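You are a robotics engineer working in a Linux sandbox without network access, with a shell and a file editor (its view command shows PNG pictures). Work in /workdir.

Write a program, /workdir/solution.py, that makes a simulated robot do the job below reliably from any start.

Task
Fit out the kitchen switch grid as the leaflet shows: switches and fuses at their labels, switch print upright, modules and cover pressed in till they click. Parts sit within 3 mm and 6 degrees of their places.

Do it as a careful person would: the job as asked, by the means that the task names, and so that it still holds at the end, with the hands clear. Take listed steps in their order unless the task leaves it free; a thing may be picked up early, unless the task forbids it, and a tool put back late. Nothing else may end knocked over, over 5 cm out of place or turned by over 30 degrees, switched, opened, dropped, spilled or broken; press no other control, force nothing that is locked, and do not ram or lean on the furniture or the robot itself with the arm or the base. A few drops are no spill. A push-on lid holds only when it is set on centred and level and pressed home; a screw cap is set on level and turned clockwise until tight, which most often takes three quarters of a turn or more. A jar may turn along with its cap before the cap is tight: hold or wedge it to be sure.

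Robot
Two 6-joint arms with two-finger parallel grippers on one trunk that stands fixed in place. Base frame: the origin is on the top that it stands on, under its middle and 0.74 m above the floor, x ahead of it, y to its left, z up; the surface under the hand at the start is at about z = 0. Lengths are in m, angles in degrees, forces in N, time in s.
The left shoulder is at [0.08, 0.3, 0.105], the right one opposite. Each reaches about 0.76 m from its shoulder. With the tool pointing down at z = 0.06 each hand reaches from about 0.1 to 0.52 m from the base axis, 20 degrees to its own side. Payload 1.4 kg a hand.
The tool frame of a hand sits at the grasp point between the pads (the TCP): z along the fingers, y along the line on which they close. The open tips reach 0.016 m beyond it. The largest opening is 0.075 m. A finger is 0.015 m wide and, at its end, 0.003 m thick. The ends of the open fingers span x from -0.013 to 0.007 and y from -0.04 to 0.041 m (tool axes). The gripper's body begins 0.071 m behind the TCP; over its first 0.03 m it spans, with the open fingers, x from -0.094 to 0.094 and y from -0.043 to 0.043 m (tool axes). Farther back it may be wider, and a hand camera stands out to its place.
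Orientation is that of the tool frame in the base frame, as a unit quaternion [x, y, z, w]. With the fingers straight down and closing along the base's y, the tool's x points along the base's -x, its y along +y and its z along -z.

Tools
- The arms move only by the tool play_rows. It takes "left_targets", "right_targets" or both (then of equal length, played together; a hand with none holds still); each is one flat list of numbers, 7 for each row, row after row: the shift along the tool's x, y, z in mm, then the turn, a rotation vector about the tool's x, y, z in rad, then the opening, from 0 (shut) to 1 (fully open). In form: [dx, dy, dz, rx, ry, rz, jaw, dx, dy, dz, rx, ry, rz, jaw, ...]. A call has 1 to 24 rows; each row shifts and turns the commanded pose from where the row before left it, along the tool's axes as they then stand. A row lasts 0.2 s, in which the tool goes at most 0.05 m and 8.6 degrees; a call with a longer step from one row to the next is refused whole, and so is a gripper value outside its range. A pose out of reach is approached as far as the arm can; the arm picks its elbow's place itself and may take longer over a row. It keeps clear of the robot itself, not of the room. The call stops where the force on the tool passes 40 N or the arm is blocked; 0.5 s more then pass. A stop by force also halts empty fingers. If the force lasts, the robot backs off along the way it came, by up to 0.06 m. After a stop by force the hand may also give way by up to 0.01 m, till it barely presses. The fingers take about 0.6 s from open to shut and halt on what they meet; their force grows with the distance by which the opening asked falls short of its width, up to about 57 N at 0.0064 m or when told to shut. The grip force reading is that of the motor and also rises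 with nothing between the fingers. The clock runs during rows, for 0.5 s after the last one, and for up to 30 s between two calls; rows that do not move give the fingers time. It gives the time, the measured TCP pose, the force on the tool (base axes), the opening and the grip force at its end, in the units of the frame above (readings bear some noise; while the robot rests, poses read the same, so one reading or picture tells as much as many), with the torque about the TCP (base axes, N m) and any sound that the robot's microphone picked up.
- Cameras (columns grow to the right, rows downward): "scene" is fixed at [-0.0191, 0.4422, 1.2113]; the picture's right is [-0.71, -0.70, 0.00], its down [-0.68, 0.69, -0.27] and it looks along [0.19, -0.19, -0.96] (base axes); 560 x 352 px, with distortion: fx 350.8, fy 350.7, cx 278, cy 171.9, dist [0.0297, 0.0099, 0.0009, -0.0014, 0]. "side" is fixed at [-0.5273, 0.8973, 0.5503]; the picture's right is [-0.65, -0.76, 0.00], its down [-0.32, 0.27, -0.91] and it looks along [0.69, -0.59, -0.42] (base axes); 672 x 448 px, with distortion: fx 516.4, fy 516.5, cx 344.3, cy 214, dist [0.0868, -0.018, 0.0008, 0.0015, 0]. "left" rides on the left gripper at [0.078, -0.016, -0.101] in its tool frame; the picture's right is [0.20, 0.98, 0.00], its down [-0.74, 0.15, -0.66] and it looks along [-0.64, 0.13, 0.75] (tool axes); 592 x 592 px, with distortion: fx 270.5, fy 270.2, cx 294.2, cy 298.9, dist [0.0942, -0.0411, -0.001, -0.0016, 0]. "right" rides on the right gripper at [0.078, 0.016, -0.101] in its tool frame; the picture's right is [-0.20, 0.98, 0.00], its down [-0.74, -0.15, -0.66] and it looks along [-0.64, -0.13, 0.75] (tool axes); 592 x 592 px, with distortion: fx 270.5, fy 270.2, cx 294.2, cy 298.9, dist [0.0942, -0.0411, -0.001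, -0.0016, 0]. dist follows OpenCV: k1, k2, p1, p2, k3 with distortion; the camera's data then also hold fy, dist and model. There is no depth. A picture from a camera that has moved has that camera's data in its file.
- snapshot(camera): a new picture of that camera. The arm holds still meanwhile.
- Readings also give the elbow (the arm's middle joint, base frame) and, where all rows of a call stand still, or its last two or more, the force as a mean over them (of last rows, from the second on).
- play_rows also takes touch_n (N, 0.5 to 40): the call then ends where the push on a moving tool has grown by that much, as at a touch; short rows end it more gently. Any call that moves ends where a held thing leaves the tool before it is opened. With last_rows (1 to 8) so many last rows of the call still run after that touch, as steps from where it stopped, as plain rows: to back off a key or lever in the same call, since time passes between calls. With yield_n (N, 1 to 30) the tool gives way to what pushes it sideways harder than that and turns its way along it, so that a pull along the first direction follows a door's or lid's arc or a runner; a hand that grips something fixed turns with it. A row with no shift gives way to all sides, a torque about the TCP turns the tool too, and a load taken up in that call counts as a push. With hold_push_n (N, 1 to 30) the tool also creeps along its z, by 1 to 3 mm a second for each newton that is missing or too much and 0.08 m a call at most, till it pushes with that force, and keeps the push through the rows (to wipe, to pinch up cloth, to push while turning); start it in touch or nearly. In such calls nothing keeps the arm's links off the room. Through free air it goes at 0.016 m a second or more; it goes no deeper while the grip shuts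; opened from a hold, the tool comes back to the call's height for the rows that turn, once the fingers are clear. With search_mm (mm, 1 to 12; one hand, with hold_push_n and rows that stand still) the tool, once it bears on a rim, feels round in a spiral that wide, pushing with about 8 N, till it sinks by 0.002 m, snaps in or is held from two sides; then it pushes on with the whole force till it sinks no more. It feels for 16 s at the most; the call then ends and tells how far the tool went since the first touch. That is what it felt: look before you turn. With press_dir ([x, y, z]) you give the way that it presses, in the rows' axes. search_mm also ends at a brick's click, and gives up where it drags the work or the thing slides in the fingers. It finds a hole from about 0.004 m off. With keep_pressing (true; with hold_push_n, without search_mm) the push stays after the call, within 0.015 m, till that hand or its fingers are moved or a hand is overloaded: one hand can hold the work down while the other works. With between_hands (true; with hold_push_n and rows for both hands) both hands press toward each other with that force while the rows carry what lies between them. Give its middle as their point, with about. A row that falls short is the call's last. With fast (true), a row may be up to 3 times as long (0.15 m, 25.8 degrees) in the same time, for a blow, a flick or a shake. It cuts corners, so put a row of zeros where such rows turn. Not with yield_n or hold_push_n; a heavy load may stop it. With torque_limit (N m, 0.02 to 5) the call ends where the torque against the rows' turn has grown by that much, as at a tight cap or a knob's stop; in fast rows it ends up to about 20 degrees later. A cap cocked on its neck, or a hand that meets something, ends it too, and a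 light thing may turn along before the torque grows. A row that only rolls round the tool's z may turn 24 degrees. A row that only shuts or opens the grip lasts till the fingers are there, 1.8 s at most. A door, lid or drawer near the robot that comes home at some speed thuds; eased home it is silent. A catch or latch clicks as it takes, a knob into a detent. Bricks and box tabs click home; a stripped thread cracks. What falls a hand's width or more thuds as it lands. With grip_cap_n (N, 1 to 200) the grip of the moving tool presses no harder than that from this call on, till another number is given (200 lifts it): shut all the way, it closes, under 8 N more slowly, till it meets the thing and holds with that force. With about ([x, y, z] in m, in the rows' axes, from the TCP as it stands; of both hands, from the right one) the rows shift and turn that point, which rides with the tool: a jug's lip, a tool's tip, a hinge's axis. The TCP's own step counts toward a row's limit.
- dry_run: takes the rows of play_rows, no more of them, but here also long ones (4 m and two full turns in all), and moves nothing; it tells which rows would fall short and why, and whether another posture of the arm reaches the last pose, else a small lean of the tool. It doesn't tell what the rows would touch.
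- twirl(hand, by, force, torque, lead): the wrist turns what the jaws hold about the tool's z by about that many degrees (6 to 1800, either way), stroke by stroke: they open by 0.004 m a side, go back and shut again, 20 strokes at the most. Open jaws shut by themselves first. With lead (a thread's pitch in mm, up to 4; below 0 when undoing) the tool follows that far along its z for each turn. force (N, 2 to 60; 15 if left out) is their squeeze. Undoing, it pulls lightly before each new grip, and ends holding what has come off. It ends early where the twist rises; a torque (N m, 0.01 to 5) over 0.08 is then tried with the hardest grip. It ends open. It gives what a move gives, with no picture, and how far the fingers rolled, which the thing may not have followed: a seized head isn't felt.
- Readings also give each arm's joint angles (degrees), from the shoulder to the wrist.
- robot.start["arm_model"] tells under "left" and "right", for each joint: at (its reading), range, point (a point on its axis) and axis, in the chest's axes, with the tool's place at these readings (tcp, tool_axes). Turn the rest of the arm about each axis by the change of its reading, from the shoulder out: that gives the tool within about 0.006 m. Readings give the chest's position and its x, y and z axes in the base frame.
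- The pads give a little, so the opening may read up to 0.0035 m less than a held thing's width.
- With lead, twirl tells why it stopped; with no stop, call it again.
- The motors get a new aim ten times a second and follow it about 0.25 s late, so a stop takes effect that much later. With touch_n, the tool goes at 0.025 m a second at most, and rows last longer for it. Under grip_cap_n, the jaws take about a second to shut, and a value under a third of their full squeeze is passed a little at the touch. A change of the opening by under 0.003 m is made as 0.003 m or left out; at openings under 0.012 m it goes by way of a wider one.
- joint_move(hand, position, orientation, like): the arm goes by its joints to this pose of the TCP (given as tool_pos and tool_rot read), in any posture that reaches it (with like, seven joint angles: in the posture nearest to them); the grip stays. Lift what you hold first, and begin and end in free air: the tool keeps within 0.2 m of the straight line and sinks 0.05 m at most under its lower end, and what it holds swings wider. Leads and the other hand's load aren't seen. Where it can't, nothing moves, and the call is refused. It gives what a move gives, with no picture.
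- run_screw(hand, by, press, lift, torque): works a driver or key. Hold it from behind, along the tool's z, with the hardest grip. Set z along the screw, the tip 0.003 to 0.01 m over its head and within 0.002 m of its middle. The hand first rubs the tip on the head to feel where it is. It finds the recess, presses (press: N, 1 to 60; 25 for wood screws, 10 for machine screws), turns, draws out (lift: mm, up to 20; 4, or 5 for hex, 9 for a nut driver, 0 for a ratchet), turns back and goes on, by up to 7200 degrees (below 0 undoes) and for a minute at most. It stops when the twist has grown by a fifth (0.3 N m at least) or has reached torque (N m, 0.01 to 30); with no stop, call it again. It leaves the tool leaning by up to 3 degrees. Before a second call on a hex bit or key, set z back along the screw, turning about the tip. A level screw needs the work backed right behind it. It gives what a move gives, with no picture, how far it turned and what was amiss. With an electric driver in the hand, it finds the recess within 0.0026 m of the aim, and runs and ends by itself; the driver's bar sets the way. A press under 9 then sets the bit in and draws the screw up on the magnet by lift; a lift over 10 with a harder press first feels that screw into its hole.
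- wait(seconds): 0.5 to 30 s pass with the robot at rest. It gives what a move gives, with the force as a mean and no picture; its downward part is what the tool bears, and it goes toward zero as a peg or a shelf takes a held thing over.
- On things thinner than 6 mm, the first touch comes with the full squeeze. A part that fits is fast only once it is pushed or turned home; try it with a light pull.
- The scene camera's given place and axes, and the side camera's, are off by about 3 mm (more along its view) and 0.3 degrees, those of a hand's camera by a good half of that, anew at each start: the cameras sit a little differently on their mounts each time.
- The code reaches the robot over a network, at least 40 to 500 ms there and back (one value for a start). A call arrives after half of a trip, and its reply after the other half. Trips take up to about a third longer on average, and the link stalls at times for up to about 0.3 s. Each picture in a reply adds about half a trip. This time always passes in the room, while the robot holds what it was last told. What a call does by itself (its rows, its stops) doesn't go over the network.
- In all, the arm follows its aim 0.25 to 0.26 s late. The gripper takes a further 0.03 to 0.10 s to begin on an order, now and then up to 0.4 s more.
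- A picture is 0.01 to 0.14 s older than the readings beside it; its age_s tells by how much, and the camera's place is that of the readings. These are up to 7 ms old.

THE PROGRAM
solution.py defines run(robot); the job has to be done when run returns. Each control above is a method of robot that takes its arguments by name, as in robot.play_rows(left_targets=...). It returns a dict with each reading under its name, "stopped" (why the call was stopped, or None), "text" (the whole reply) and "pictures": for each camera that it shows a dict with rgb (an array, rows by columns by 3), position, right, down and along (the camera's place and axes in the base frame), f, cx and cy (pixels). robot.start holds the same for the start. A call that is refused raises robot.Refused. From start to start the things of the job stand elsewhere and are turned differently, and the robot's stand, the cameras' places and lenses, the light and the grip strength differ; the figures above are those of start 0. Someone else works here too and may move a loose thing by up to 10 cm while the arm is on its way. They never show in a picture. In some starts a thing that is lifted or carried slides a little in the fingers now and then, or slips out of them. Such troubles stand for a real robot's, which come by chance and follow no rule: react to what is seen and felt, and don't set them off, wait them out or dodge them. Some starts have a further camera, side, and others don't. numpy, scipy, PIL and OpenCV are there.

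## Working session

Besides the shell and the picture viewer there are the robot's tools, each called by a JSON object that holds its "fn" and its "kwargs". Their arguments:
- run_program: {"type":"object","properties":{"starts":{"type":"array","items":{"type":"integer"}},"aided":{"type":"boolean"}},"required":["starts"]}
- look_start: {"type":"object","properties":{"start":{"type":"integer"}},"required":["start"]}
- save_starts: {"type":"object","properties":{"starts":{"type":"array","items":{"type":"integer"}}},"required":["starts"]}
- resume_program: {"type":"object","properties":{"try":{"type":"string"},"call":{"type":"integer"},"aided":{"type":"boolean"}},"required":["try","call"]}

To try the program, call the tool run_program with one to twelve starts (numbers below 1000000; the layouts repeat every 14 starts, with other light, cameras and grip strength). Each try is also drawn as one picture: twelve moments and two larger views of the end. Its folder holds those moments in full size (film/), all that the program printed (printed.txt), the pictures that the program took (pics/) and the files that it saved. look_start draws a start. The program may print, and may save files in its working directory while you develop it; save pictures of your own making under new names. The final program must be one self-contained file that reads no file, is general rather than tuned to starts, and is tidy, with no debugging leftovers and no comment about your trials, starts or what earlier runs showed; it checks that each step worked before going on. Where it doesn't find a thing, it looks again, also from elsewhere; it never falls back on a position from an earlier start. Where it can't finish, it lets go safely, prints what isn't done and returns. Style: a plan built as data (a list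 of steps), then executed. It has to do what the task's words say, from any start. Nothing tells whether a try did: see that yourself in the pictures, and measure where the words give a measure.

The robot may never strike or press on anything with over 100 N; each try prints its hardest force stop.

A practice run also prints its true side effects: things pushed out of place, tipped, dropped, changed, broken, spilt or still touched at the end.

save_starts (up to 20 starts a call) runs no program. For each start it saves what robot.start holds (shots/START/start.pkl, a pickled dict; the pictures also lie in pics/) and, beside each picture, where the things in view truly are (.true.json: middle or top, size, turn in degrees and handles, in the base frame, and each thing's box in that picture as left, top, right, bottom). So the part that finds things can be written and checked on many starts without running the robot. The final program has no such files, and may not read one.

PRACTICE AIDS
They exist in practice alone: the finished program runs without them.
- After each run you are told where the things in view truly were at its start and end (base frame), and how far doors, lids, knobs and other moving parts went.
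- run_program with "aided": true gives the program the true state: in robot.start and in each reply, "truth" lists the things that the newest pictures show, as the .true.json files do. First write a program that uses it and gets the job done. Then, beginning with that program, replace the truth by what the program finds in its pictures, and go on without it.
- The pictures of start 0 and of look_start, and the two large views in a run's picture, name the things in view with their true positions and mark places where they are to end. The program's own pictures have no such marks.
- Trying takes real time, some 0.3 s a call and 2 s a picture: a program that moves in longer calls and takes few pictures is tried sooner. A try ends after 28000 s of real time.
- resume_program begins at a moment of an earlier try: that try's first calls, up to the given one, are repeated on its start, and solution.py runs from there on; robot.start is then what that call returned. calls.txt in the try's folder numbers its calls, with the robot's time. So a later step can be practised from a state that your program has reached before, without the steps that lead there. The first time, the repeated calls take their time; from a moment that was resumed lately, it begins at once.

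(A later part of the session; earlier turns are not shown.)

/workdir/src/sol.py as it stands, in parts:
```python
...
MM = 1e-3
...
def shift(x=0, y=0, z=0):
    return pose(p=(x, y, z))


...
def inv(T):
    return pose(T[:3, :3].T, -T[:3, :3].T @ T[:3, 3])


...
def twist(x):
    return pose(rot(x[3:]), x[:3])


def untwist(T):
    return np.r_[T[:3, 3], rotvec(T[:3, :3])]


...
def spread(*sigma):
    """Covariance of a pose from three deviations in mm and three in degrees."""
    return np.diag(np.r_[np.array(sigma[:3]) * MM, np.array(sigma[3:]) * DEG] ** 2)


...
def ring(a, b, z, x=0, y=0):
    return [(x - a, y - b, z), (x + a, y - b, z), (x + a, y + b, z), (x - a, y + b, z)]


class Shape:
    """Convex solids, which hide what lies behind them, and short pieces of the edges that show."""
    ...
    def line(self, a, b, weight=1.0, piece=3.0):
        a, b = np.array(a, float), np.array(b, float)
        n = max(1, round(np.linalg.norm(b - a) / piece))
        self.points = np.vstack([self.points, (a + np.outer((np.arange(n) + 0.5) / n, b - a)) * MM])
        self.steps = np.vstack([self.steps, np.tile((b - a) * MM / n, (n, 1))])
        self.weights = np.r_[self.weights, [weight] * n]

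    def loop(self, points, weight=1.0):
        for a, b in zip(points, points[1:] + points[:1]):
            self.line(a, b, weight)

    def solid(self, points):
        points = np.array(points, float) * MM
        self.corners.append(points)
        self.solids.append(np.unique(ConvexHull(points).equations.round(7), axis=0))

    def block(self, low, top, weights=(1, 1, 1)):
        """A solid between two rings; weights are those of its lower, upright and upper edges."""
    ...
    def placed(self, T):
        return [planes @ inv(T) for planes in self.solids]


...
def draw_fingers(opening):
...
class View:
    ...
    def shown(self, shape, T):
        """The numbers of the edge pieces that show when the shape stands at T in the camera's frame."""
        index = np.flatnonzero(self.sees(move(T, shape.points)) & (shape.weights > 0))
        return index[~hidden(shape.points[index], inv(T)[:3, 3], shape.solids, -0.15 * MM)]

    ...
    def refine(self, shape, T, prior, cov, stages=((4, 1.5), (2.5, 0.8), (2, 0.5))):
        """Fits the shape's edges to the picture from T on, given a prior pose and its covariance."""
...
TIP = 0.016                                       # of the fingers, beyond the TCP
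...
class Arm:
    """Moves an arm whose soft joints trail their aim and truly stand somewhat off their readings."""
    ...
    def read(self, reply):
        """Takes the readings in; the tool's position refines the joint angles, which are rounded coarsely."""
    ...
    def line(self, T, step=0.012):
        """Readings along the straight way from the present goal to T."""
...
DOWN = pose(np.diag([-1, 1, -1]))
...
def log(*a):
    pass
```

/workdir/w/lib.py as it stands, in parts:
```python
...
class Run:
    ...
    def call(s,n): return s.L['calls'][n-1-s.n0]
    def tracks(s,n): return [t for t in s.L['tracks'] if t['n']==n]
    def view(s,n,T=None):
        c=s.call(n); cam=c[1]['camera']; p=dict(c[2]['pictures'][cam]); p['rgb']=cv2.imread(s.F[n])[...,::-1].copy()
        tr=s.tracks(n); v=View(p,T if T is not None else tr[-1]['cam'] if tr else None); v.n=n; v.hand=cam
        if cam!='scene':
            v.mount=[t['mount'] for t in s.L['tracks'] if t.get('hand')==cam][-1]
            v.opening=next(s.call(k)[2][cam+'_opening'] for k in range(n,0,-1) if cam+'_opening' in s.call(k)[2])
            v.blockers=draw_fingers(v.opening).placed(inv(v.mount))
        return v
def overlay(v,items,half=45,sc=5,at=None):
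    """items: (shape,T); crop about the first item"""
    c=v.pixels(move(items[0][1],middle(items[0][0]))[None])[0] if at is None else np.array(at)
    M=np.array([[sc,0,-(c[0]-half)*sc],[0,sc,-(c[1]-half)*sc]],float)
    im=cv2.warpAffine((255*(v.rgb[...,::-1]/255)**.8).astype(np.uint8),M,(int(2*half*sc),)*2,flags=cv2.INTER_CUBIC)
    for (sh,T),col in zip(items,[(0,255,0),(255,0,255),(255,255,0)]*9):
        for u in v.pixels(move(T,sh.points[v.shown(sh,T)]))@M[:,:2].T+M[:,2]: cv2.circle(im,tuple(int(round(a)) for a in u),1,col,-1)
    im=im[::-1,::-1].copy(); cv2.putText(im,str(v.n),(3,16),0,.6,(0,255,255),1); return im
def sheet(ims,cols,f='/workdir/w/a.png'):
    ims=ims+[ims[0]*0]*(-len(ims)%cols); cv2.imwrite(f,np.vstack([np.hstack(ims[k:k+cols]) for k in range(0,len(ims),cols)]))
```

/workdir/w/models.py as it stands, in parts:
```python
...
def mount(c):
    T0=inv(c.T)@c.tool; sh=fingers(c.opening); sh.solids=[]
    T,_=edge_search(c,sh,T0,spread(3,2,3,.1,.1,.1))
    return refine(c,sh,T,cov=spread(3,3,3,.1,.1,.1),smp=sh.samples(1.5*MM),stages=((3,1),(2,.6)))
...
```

View /workdir/w/a.png

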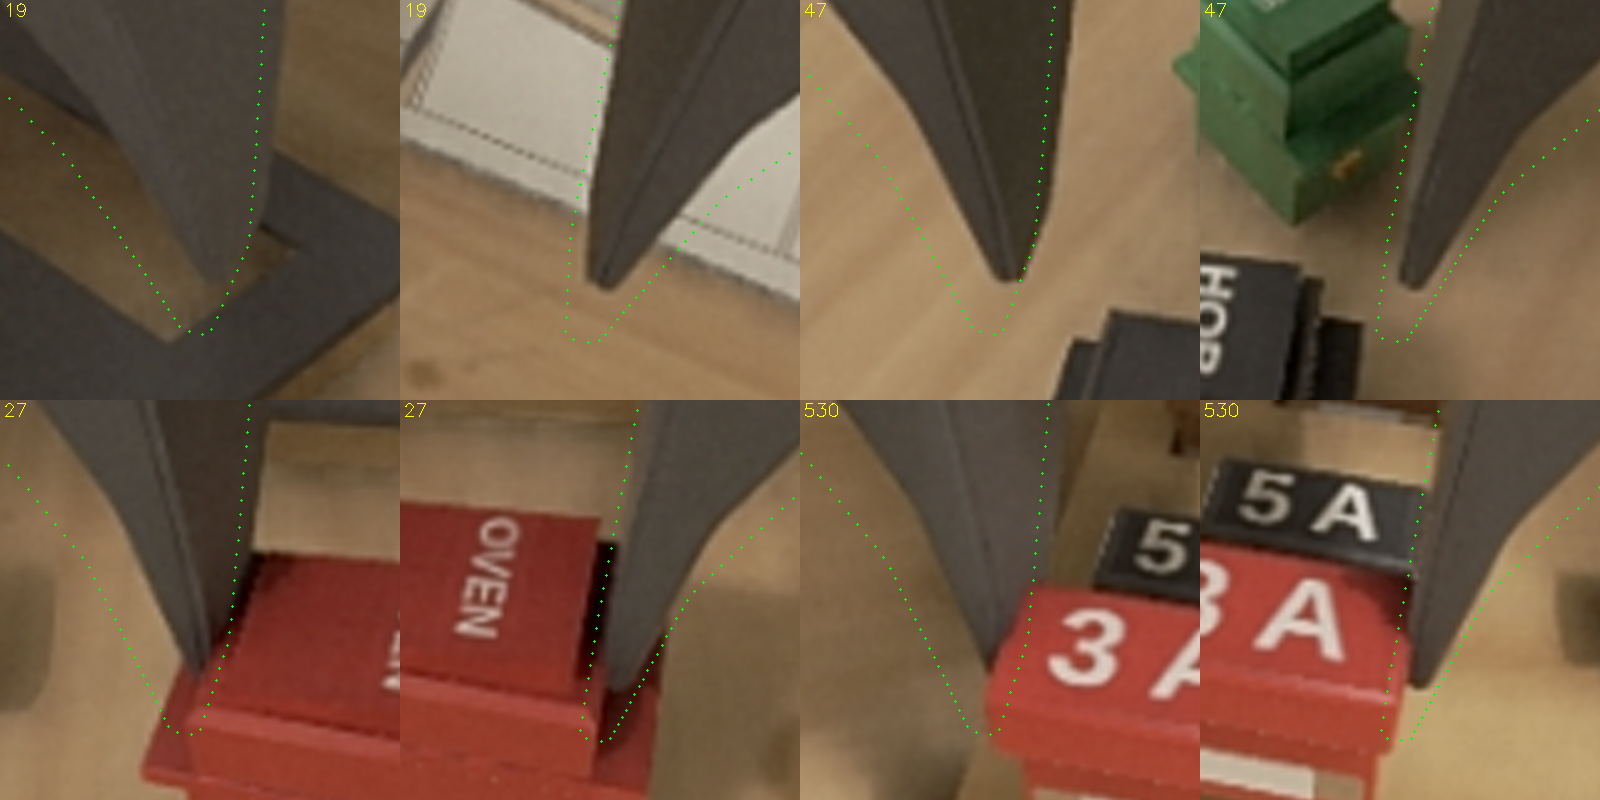

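```bash
cd /workdir/w; cat > t25.py <<'E'
from lib import *
import re
r=Run(10)
class R: start=r.L['start']
arm=Arm(R,'left'); mount=arm.camera_as_read@inv(twist(np.array([-.41,1.88,6.0,0,0,.05])*U))
P=dict(sx=5,sy=13.5,st=20,hx=8,hy=15.5,z0=3.3,z1=9.6,fy=12.5,wy=7,ch=.5)
def draw(sx,sy,st,hx,hy,z0,z1,fy,wy,ch):
    s=Shape(); s.block(ring(sx,sy,0),ring(sx,sy,st),(1,1,0)); s.block(ring(hx,hy,st),ring(hx,hy,30-ch),(1,1,0)); s.block(ring(hx,hy,30-ch),ring(hx-ch,hy-ch,30),(0,0,0)); s.loop(ring(hx-ch/3,hy-ch/3,30-ch/3))
    for x in (-sx,sx):
        s.loop([(x,-fy,z0),(x,fy,z0),(x,fy,z1),(x,-fy,z1)])
        for y in (-wy,wy): s.line((x,y,z0),(x,y,z1))
    return s
ns=[int(m) for m in re.findall(r'\[(\d+)\] in hand',open(r.dir+'/log.txt').read())]
V=[]
sh=draw(**P)
for n in [n for n in ns if n>440]:
    v=r.view(n); v.blockers=draw_fingers(v.opening+.002).placed(inv(mount)); t=r.tracks(n)[0]; T=t['T']; ray=T[:3,3]/np.linalg.norm(T[:3,3]); out=[]
    for d in np.arange(-14,4,2):
        T0=shift(*ray*d*MM)@T; f=v.refine(sh,T0,T0,spread(4,4,4,.7,3,.7)); f=v.refine(sh,f.T,f.T,spread(4,4,4,.7,3,.7)); out.append((f.score,(f.T[:3,3]-T[:3,3])@ray/MM,f.T))
    b=max(out,key=lambda o:o[0]); print(n,' '.join(f'{s:.2f}/{d:.1f}' for s,d,_ in out),'held',untwist(shift(z=-TIP)@mount@b[2]@shift(z=.022)@DOWN)/U)
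    V.append([v,b[2]])
def total(P,keep=False):
    sh=draw(**P); s=[]
    for e in V:
        f=e[0].refine(sh,e[1],e[1],spread(4,4,4,.7,3,.7),((2,.6),(2,.5))); s.append(f.score)
        if keep: e[1]=f.T
    return np.mean(s)
for it in range(3):
    for k in P:
        if k=='hy': continue
        ds=np.array([-.5,-.25,0,.25,.5]); sc=[total({**P,k:max(P[k]+d,.01)}) for d in ds]; c=np.polyfit(ds,sc,2)
        P[k]=round(max(.01,P[k]+(np.clip(-c[1]/2/c[0],-.5,.5) if c[0]<0 else ds[np.argmax(sc)])),2); total(P,True)
    print({k:float(v) for k,v in P.items()},total(P))
for v,T in V: print(v.n,untwist(shift(z=-TIP)@mount@T@shift(z=.022)@DOWN)/U)
sheet([overlay(v,[(draw(**P),T)],45,4.4) for v,T in V[:8]],4)
E
python t25.py
```

```text
455 0.60/-4.7 0.60/-4.7 0.60/-4.7 0.60/-4.7 0.60/-4.7 0.60/-4.6 0.60/-4.6 0.60/-4.6 0.60/-4.5 held [ 7.53  0.05  0.31 -0.03 11.15 -0.37]
458 0.66/-9.6 0.66/-9.6 0.65/-5.7 0.69/-4.1 0.70/-4.1 0.69/-3.2 0.69/-3.5 0.69/-3.2 0.69/-3.2 held [ 7.08  0.2   1.67  0.15 10.23 -0.06]
467 0.55/-13.4 0.65/-3.8 0.65/-3.8 0.65/-3.7 0.65/-3.7 0.65/-3.7 0.65/-3.7 0.65/-3.7 0.65/-3.6 held [ 6.69  0.25  2.39  0.17 10.39  0.12]
493 0.56/-3.0 0.57/-4.1 0.57/-2.9 0.57/-2.9 0.57/-2.9 0.57/-2.9 0.57/-2.9 0.57/-2.9 0.57/-2.9 held [ 9.07  0.25  1.85  1.06 29.6  -0.79]
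496 0.58/-3.6 0.58/-3.3 0.58/-3.3 0.58/-3.3 0.58/-3.3 0.58/-3.2 0.58/-3.2 0.58/-3.3 0.58/-3.2 held [ 9.28  0.07  1.36  1.14 29.62 -0.69]
505 0.58/-7.0 0.58/-8.2 0.59/-6.3 0.59/-6.3 0.58/-6.2 0.58/-5.8 0.58/-5.7 0.58/-5.4 0.57/-4.7 held [10.51 -0.25 -1.36  0.77 27.32 -0.49]
510 0.62/-6.2 0.62/-6.3 0.62/-6.3 0.62/-6.3 0.62/-6.2 0.62/-6.3 0.63/-6.3 0.63/-6.2 0.63/-6.1 held [10.24 -0.1  -0.92  0.82 27.47 -0.91]
530 0.60/-4.9 0.60/-5.0 0.61/-5.0 0.60/-4.9 0.60/-5.0 0.60/-4.9 0.60/-4.9 0.60/-4.9 0.60/-4.8 held [ 5.8   0.17 -0.22  0.77  0.36 -0.29]
533 0.54/-15.2 0.54/-15.4 0.64/-5.0 0.64/-4.9 0.64/-4.9 0.64/-4.9 0.64/-4.8 0.64/-4.8 0.64/-4.6 held [4.87 0.28 1.09 0.54 1.37 0.28]
538 0.64/-5.5 0.64/-5.5 0.64/-5.5 0.64/-5.5 0.64/-5.5 0.64/-5.5 0.64/-5.4 0.64/-5.4 0.64/-5.4 held [5.2  0.27 0.59 0.66 2.08 0.03]
540 0.62/-5.5 0.62/-5.5 0.62/-5.5 0.62/-5.5 0.62/-5.4 0.62/-5.4 0.62/-5.4 0.62/-5.4 0.62/-5.3 held [5.17 0.26 0.59 0.78 1.91 0.08]
563 0.63/-1.6 0.64/-1.0 0.64/-0.8 0.64/-0.8 0.64/-0.7 0.64/-0.7 0.64/-0.7 0.64/-0.6 0.64/-0.6 held [ 4.48  0.12  6.67  0.69 21.48 -0.39]
566 0.70/-3.7 0.70/-3.7 0.70/-3.7 0.70/-3.7 0.70/-3.6 0.70/-3.6 0.70/-3.6 0.70/-3.6 0.70/-3.6 held [ 6.35  0.21  3.59  0.79 20.11 -0.53]
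575 0.51/-6.9 0.51/-6.9 0.51/-6.7 0.53/-3.5 0.53/-3.5 0.53/-3.5 0.53/-3.5 0.53/-3.5 0.53/-3.3 held [ 5.89  0.22  4.43  0.8  20.28 -0.61]
{'sx': 4.5, 'sy': 14.0, 'st': 20.5, 'hx': 8.02, 'hy': 15.5, 'z0': 3.47, 'z1': 10.03, 'fy': 12.78, 'wy': 7.21, 'ch': 0.3} 0.6926514315497371
{'sx': 4.48, 'sy': 13.93, 'st': 20.63, 'hx': 7.97, 'hy': 15.5, 'z0': 3.67, 'z1': 10.03, 'fy': 12.73, 'wy': 7.2, 'ch': 0.12} 0.6984374709634366
{'sx': 4.3, 'sy': 13.9, 'st': 20.69, 'hx': 7.95, 'hy': 15.5, 'z0': 3.68, 'z1': 10.01, 'fy': 12.72, 'wy': 7.2, 'ch': 0.01} 0.6997213875892134
455 [ 6.86  0.34  2.59 -0.07 13.18 -0.42]
458 [ 6.72  0.34  3.18 -0.06 11.91  0.17]
467 [ 6.77  0.31  3.08  0.1  12.    0.25]
493 [ 9.24  0.32  2.25  0.66 30.71 -1.06]
496 [ 9.72  0.08  1.43  0.79 30.19 -0.98]
505 [ 9.65  0.03  1.5   0.78 30.01 -0.59]
510 [ 9.66  0.08  1.45  0.5  29.89 -0.8 ]
530 [ 5.74  0.22  0.56  0.33  2.06 -0.12]
533 [5.22 0.36 1.21 0.57 2.87 0.42]
538 [5.29 0.33 1.11 0.86 3.73 0.4 ]
540 [5.35 0.32 1.03 0.7  3.85 0.41]
563 [ 6.37  0.24  4.21  0.15 21.74 -0.81]
566 [ 6.65  0.25  3.94  0.51 21.21 -0.62]
575 [ 6.57  0.27  4.12  0.37 21.36 -0.94]
```

View /workdir/w/a.png

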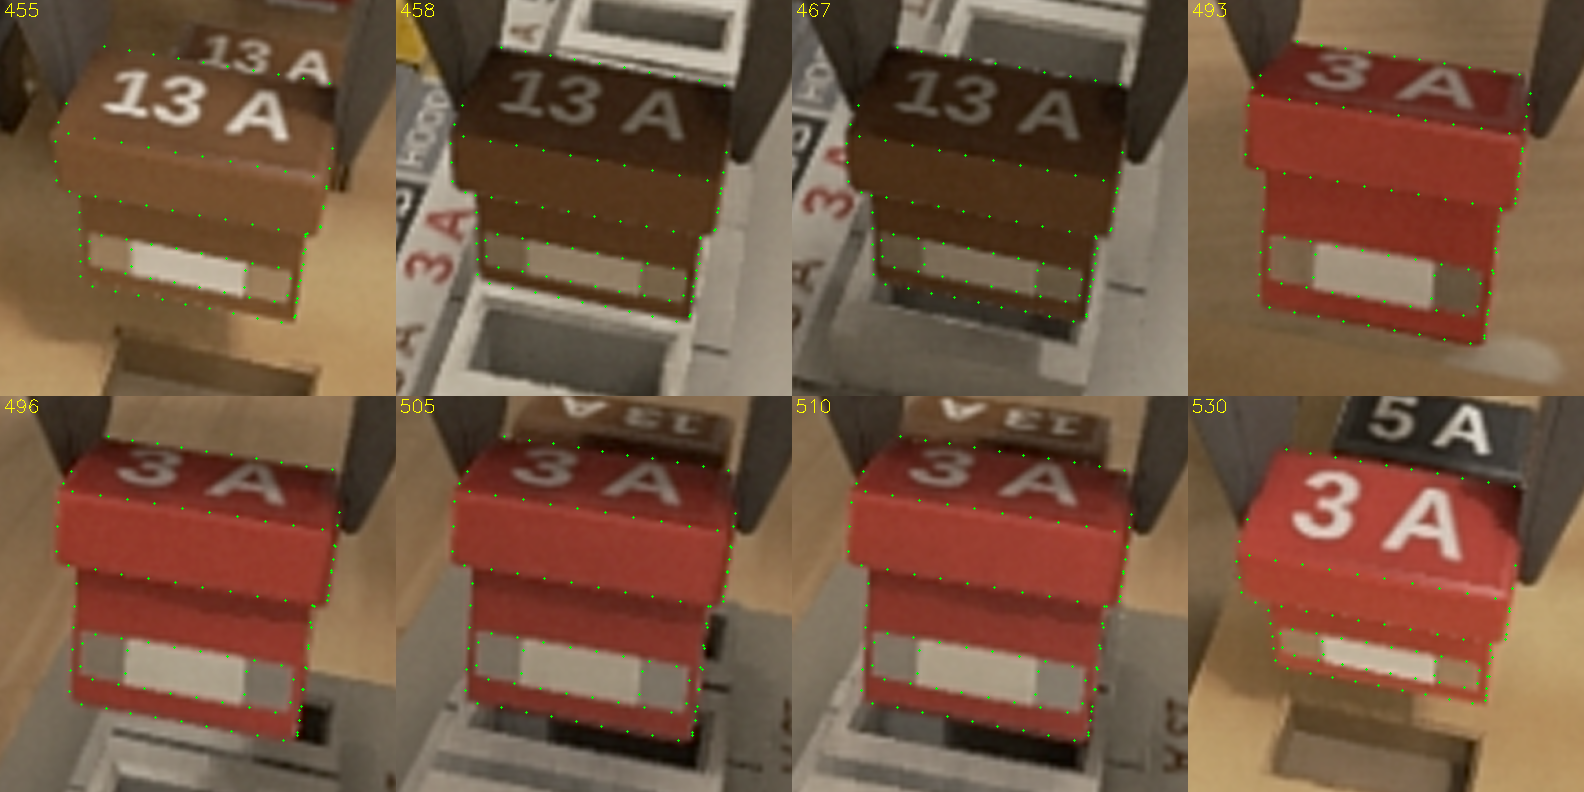

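```bash
cd /workdir/w; cat > t26.py <<'E'
from lib import *
import re
r=Run(10)
class R: start=r.L['start']
arm=Arm(R,'left'); mount=arm.camera_as_read@inv(twist(np.array([-.41,1.88,6.0,0,0,.05])*U))
def module(bx,by,bz,fx,fy,fz):
    s=Shape(); s.block(ring(bx,by,0),ring(bx,by,bz),(1,1,0)); s.block(ring(fx,fy,bz),ring(fx,fy,fz)); return s
def holder(hx,hy,px,py,pz,lx,ly,**m):
    s=module(**m); fz=m['fz']
    s.block(ring(hx,hy,fz),ring(hx,hy,34),(.2,1,1)); s.solids.pop(); s.solid(ring(hx,hy,fz)+ring(hx,hy,31))
    for side in (-1,1):
        s.solid(ring((hx-lx)/2,hy,34,side*(hx+lx)/2)+ring((hx-px)/2,hy,pz,side*(hx+px)/2))
        s.solid(ring(hx,(hy-ly)/2,34,0,side*(hy+ly)/2)+ring(hx,(hy-py)/2,pz,0,side*(hy+py)/2))
    s.loop(ring(px,py,pz)); s.loop(ring(lx,ly,34),.5); return s
def switch(hx,hy,c,rx,ry,r0,r1,hz,**m):
    s=module(**m); fz=m['fz']
    s.block(ring(hx,hy,fz),ring(hx,hy,hz-c),(.2,1,.6)); s.block(ring(hx,hy,hz-c),ring(hx-c,hy-c,hz),(0,0,.6))
    s.block(ring(rx,ry,hz),ring(rx,ry,r0)[:2]+ring(rx,ry,r1)[2:],(.2,1,1)); return s
M=dict(bx=10.5,by=19,bz=20,fx=12.45,fy=23,fz=22.5)
ns=[int(m) for m in re.findall(r'\[(\d+)\] in hand',open(r.dir+'/log.txt').read())]
ims=[]
for draw,P,lo,hi in ((holder,dict(hx=11.9,hy=17.1,px=5.4,py=13.9,pz=32.5,lx=6.5,ly=15.1,**M),206,437),(switch,dict(hx=11.9,hy=17.1,c=1.3,rx=9.6,ry=14.2,r0=35.3,r1=38.5,hz=34,**M),0,206)):
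    V=[]; sh=draw(**P); cov=spread(4,4,4,.7,3,.7)
    for n in [n for n in ns if lo<n<hi][::2]:
        v=r.view(n); v.blockers=draw_fingers(v.opening+.002).placed(inv(mount)); T=r.tracks(n)[0]['T']
        f=v.refine(sh,T,T,cov); V.append([v,f.T])
    def total(P,keep=False):
        sh=draw(**P); s=[]
        for e in V:
            f=e[0].refine(sh,e[1],e[1],cov,((2,.6),(2,.5))); s.append(f.score*sh.weights[e[0].shown(sh,f.T)].sum()**0)
            if keep: e[1]=f.T
        return np.mean(s)
    print(total(P))
    for it in range(2):
        for k in P:
            if k=='fy': continue
            ds=np.array([-.5,-.25,0,.25,.5]); sc=[total({**P,k:max(P[k]+d,.01)}) for d in ds]; c=np.polyfit(ds,sc,2)
            P[k]=round(max(.01,P[k]+(np.clip(-c[1]/2/c[0],-.5,.5) if c[0]<0 else ds[np.argmax(sc)])),2); total(P,True)
        print({k:float(v) for k,v in P.items()},total(P))
    print(np.array([untwist(shift(z=-TIP)@mount@T@shift(z=.025)@DOWN)[:3]/MM for v,T in V]).T)
    ims+=[overlay(v,[(draw(**P),T)],55,3.6) for v,T in V[1::3][:4]]
sheet(ims,4)
E
time python t26.py
```

```text
0.6183616791310305
{'hx': 11.62, 'hy': 17.14, 'px': 5.35, 'py': 13.74, 'pz': 32.64, 'lx': 6.4, 'ly': 15.08, 'bx': 10.25, 'by': 19.1, 'bz': 19.79, 'fx': 12.45, 'fy': 23.0, 'fz': 22.67} 0.6403062749510691
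{'hx': 11.65, 'hy': 17.16, 'px': 5.35, 'py': 13.73, 'pz': 32.67, 'lx': 6.38, 'ly': 15.09, 'bx': 9.75, 'by': 19.21, 'bz': 19.85, 'fx': 12.5, 'fy': 23.0, 'fz': 22.75} 0.6490483128978198
[[ 1.54  1.63  1.56  1.7   1.25  1.56  1.85  1.75  1.34  0.66  0.96  1.12  0.6   7.97]
 [-0.09 -0.14 -0.12  0.01  0.09  0.09  0.01 -0.09 -0.06  0.12 -0.05 -0.05 -0.03 -1.29]
 [ 1.06  0.89  1.02  0.39  0.76  0.89  0.54  0.59  0.04  0.84  0.92  0.79  1.13 -4.55]]
0.5482665854050365
{'hx': 11.7, 'hy': 17.25, 'c': 1.28, 'rx': 9.39, 'ry': 14.14, 'r0': 35.52, 'r1': 38.78, 'hz': 34.0, 'bx': 10.33, 'by': 19.38, 'bz': 20.1, 'fx': 12.44, 'fy': 23.0, 'fz': 22.45} 0.5708299947959078
{'hx': 11.68, 'hy': 17.27, 'c': 1.3, 'rx': 9.41, 'ry': 14.14, 'r0': 35.54, 'r1': 38.89, 'hz': 33.96, 'bx': 10.21, 'by': 19.38, 'bz': 20.16, 'fx': 12.42, 'fy': 23.0, 'fz': 22.5} 0.5718798108503041
[[ 2.28  2.32  2.33  2.56  2.57  2.92  3.11  1.53  1.56  1.5   2.1   2.14  0.36]
 [ 0.08  0.04  0.12 -0.06 -0.05  0.09  0.06  0.3   0.3   0.32  0.15  0.17  0.09]
 [ 2.68  2.76  1.05  0.82  0.83  0.1  -0.23  2.33  2.31  2.32  2.25  2.2   1.05]]
real	0m20.043s
user	0m20.076s
sys	0m0.135s
```

View /workdir/w/a.png

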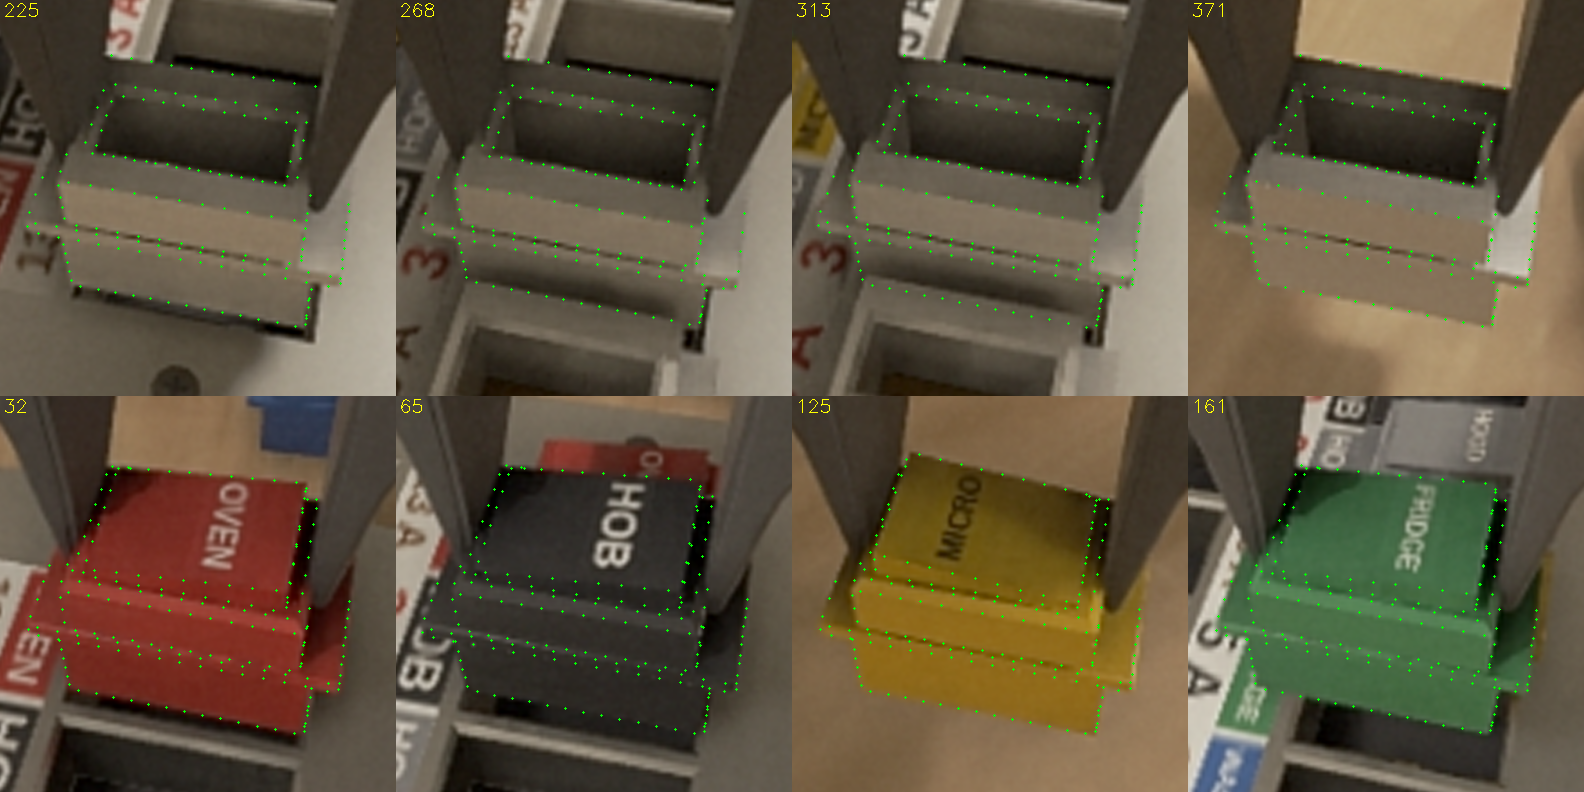

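```bash
cd /workdir/w; sed -i "s/if k=='hy': continue/if k in ('hy','sx','ch'): continue/; s/P=dict(sx=5,/P=dict(sx=4.9,/; s/ch=.5)/ch=.2)/" t25.py; python t25.py | tail -15
```

```text
{'sx': 4.9, 'sy': 13.91, 'st': 20.51, 'hx': 7.83, 'hy': 15.5, 'z0': 3.73, 'z1': 10.23, 'fy': 12.74, 'wy': 7.2, 'ch': 0.2} 0.6969700803321958
455 [ 6.92  0.24  2.4  -0.31 10.55  0.37]
458 [ 6.55  0.34  3.16 -0.07 10.59  0.15]
467 [ 6.63  0.31  3.    0.07 10.64  0.21]
493 [ 8.9   0.36  2.56  0.79 29.88 -0.96]
496 [ 9.4   0.1   1.7   0.84 29.36 -0.9 ]
505 [ 9.31  0.07  1.8   0.8  29.17 -0.61]
510 [ 9.42  0.07  1.53  0.6  28.93 -0.65]
530 [ 5.73  0.26  0.29  0.45  0.55 -0.12]
533 [5.26 0.33 0.85 0.58 1.34 0.47]
538 [5.45 0.28 0.55 0.99 2.2  0.51]
540 [5.48 0.29 0.53 0.71 2.27 0.42]
563 [ 6.03  0.25  4.5   0.05 20.69 -0.89]
566 [ 6.39  0.27  4.06  0.55 20.09 -0.6 ]
575 [ 6.39  0.28  4.14  0.36 20.36 -0.98]
```

```bash
cd /workdir; awk '/step 17 /,0' runs/010*/log.txt | cut -c1-170 | tail -6; cd w; python - <<'E'
from lib import *
r=Run(10)
for n in (585,586):
    c=r.call(n); t=c[2]['text'].split('\n'); print(n,c[0],len(c[1].get('left_targets',[]))//7,[x for x in t if x.startswith(('left_tool','left_joint','left_elb','right_joint','right_elb','right_tool_p'))], t[-2:])
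import collections
print(collections.Counter((c[0],str(c[2].get('heard'))) for c in r.L['calls']))
E
```

```text
[584] === step 17 t 919.2 real 1073
[584] recognise 552 fuse carrier [ 0.09 -0.25  0.03] [0.38, 0.39, 0.36] [0.4, 0.24, 0.29]
[584] recognise 552 fuse carrier [ 0.26 -0.44  0.03] [0.26, 0.23, 0.23] [0.25]
[586] TROUBLE the arm fell short
[586] end t 927.7 real 1079 cpu 58
585 play_rows 24 ['left_tool_pos: [0.1831, -0.1572, 0.1541]', 'left_tool_rot: [0.686, 0.706, -0.097, 0.145]', 'left_joint angles: [75.8, 42.1, 0.0, 39.8, 78.0, 89.3, -12.4]', 'left_elbow: [0.108, 0.1091, 0.301]', 'right_tool_pos: [0.4218, -0.3927, 0.2982]', 'right_joint angles: [-14.2, -14.4, 0.0, 95.9, 38.6, 90.4, 0.1]', 'right_elbow: [0.016, -0.289, 0.3609]'] ['chest axes: [[1.0, 0.0, 0.0], [0.0, 1.0, 0.0], [0.0, 0.0, 1.0]]', 'stops so far: 1']
586 play_rows 6 ['left_tool_pos: [0.1263, -0.1903, 0.1471]', 'left_tool_rot: [0.679, 0.708, -0.116, 0.153]', 'left_joint angles: [83.0, 47.5, 0.0, 32.2, 78.2, 90.8, -4.7]', 'left_elbow: [0.0861, 0.087, 0.283]', 'right_tool_pos: [0.4218, -0.3927, 0.2982]', 'right_joint angles: [-14.2, -14.4, 0.0, 95.9, 38.6, 90.4, 0.1]', 'right_elbow: [0.016, -0.289, 0.3609]'] ['chest axes: [[1.0, 0.0, 0.0], [0.0, 1.0, 0.0], [0.0, 0.0, 1.0]]', 'stops so far: 1']
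Counter({('play_rows', 'None'): 440, ('snapshot', 'None'): 131, ('play_rows', 'snap'): 12, ('joint_move', 'None'): 3})
```

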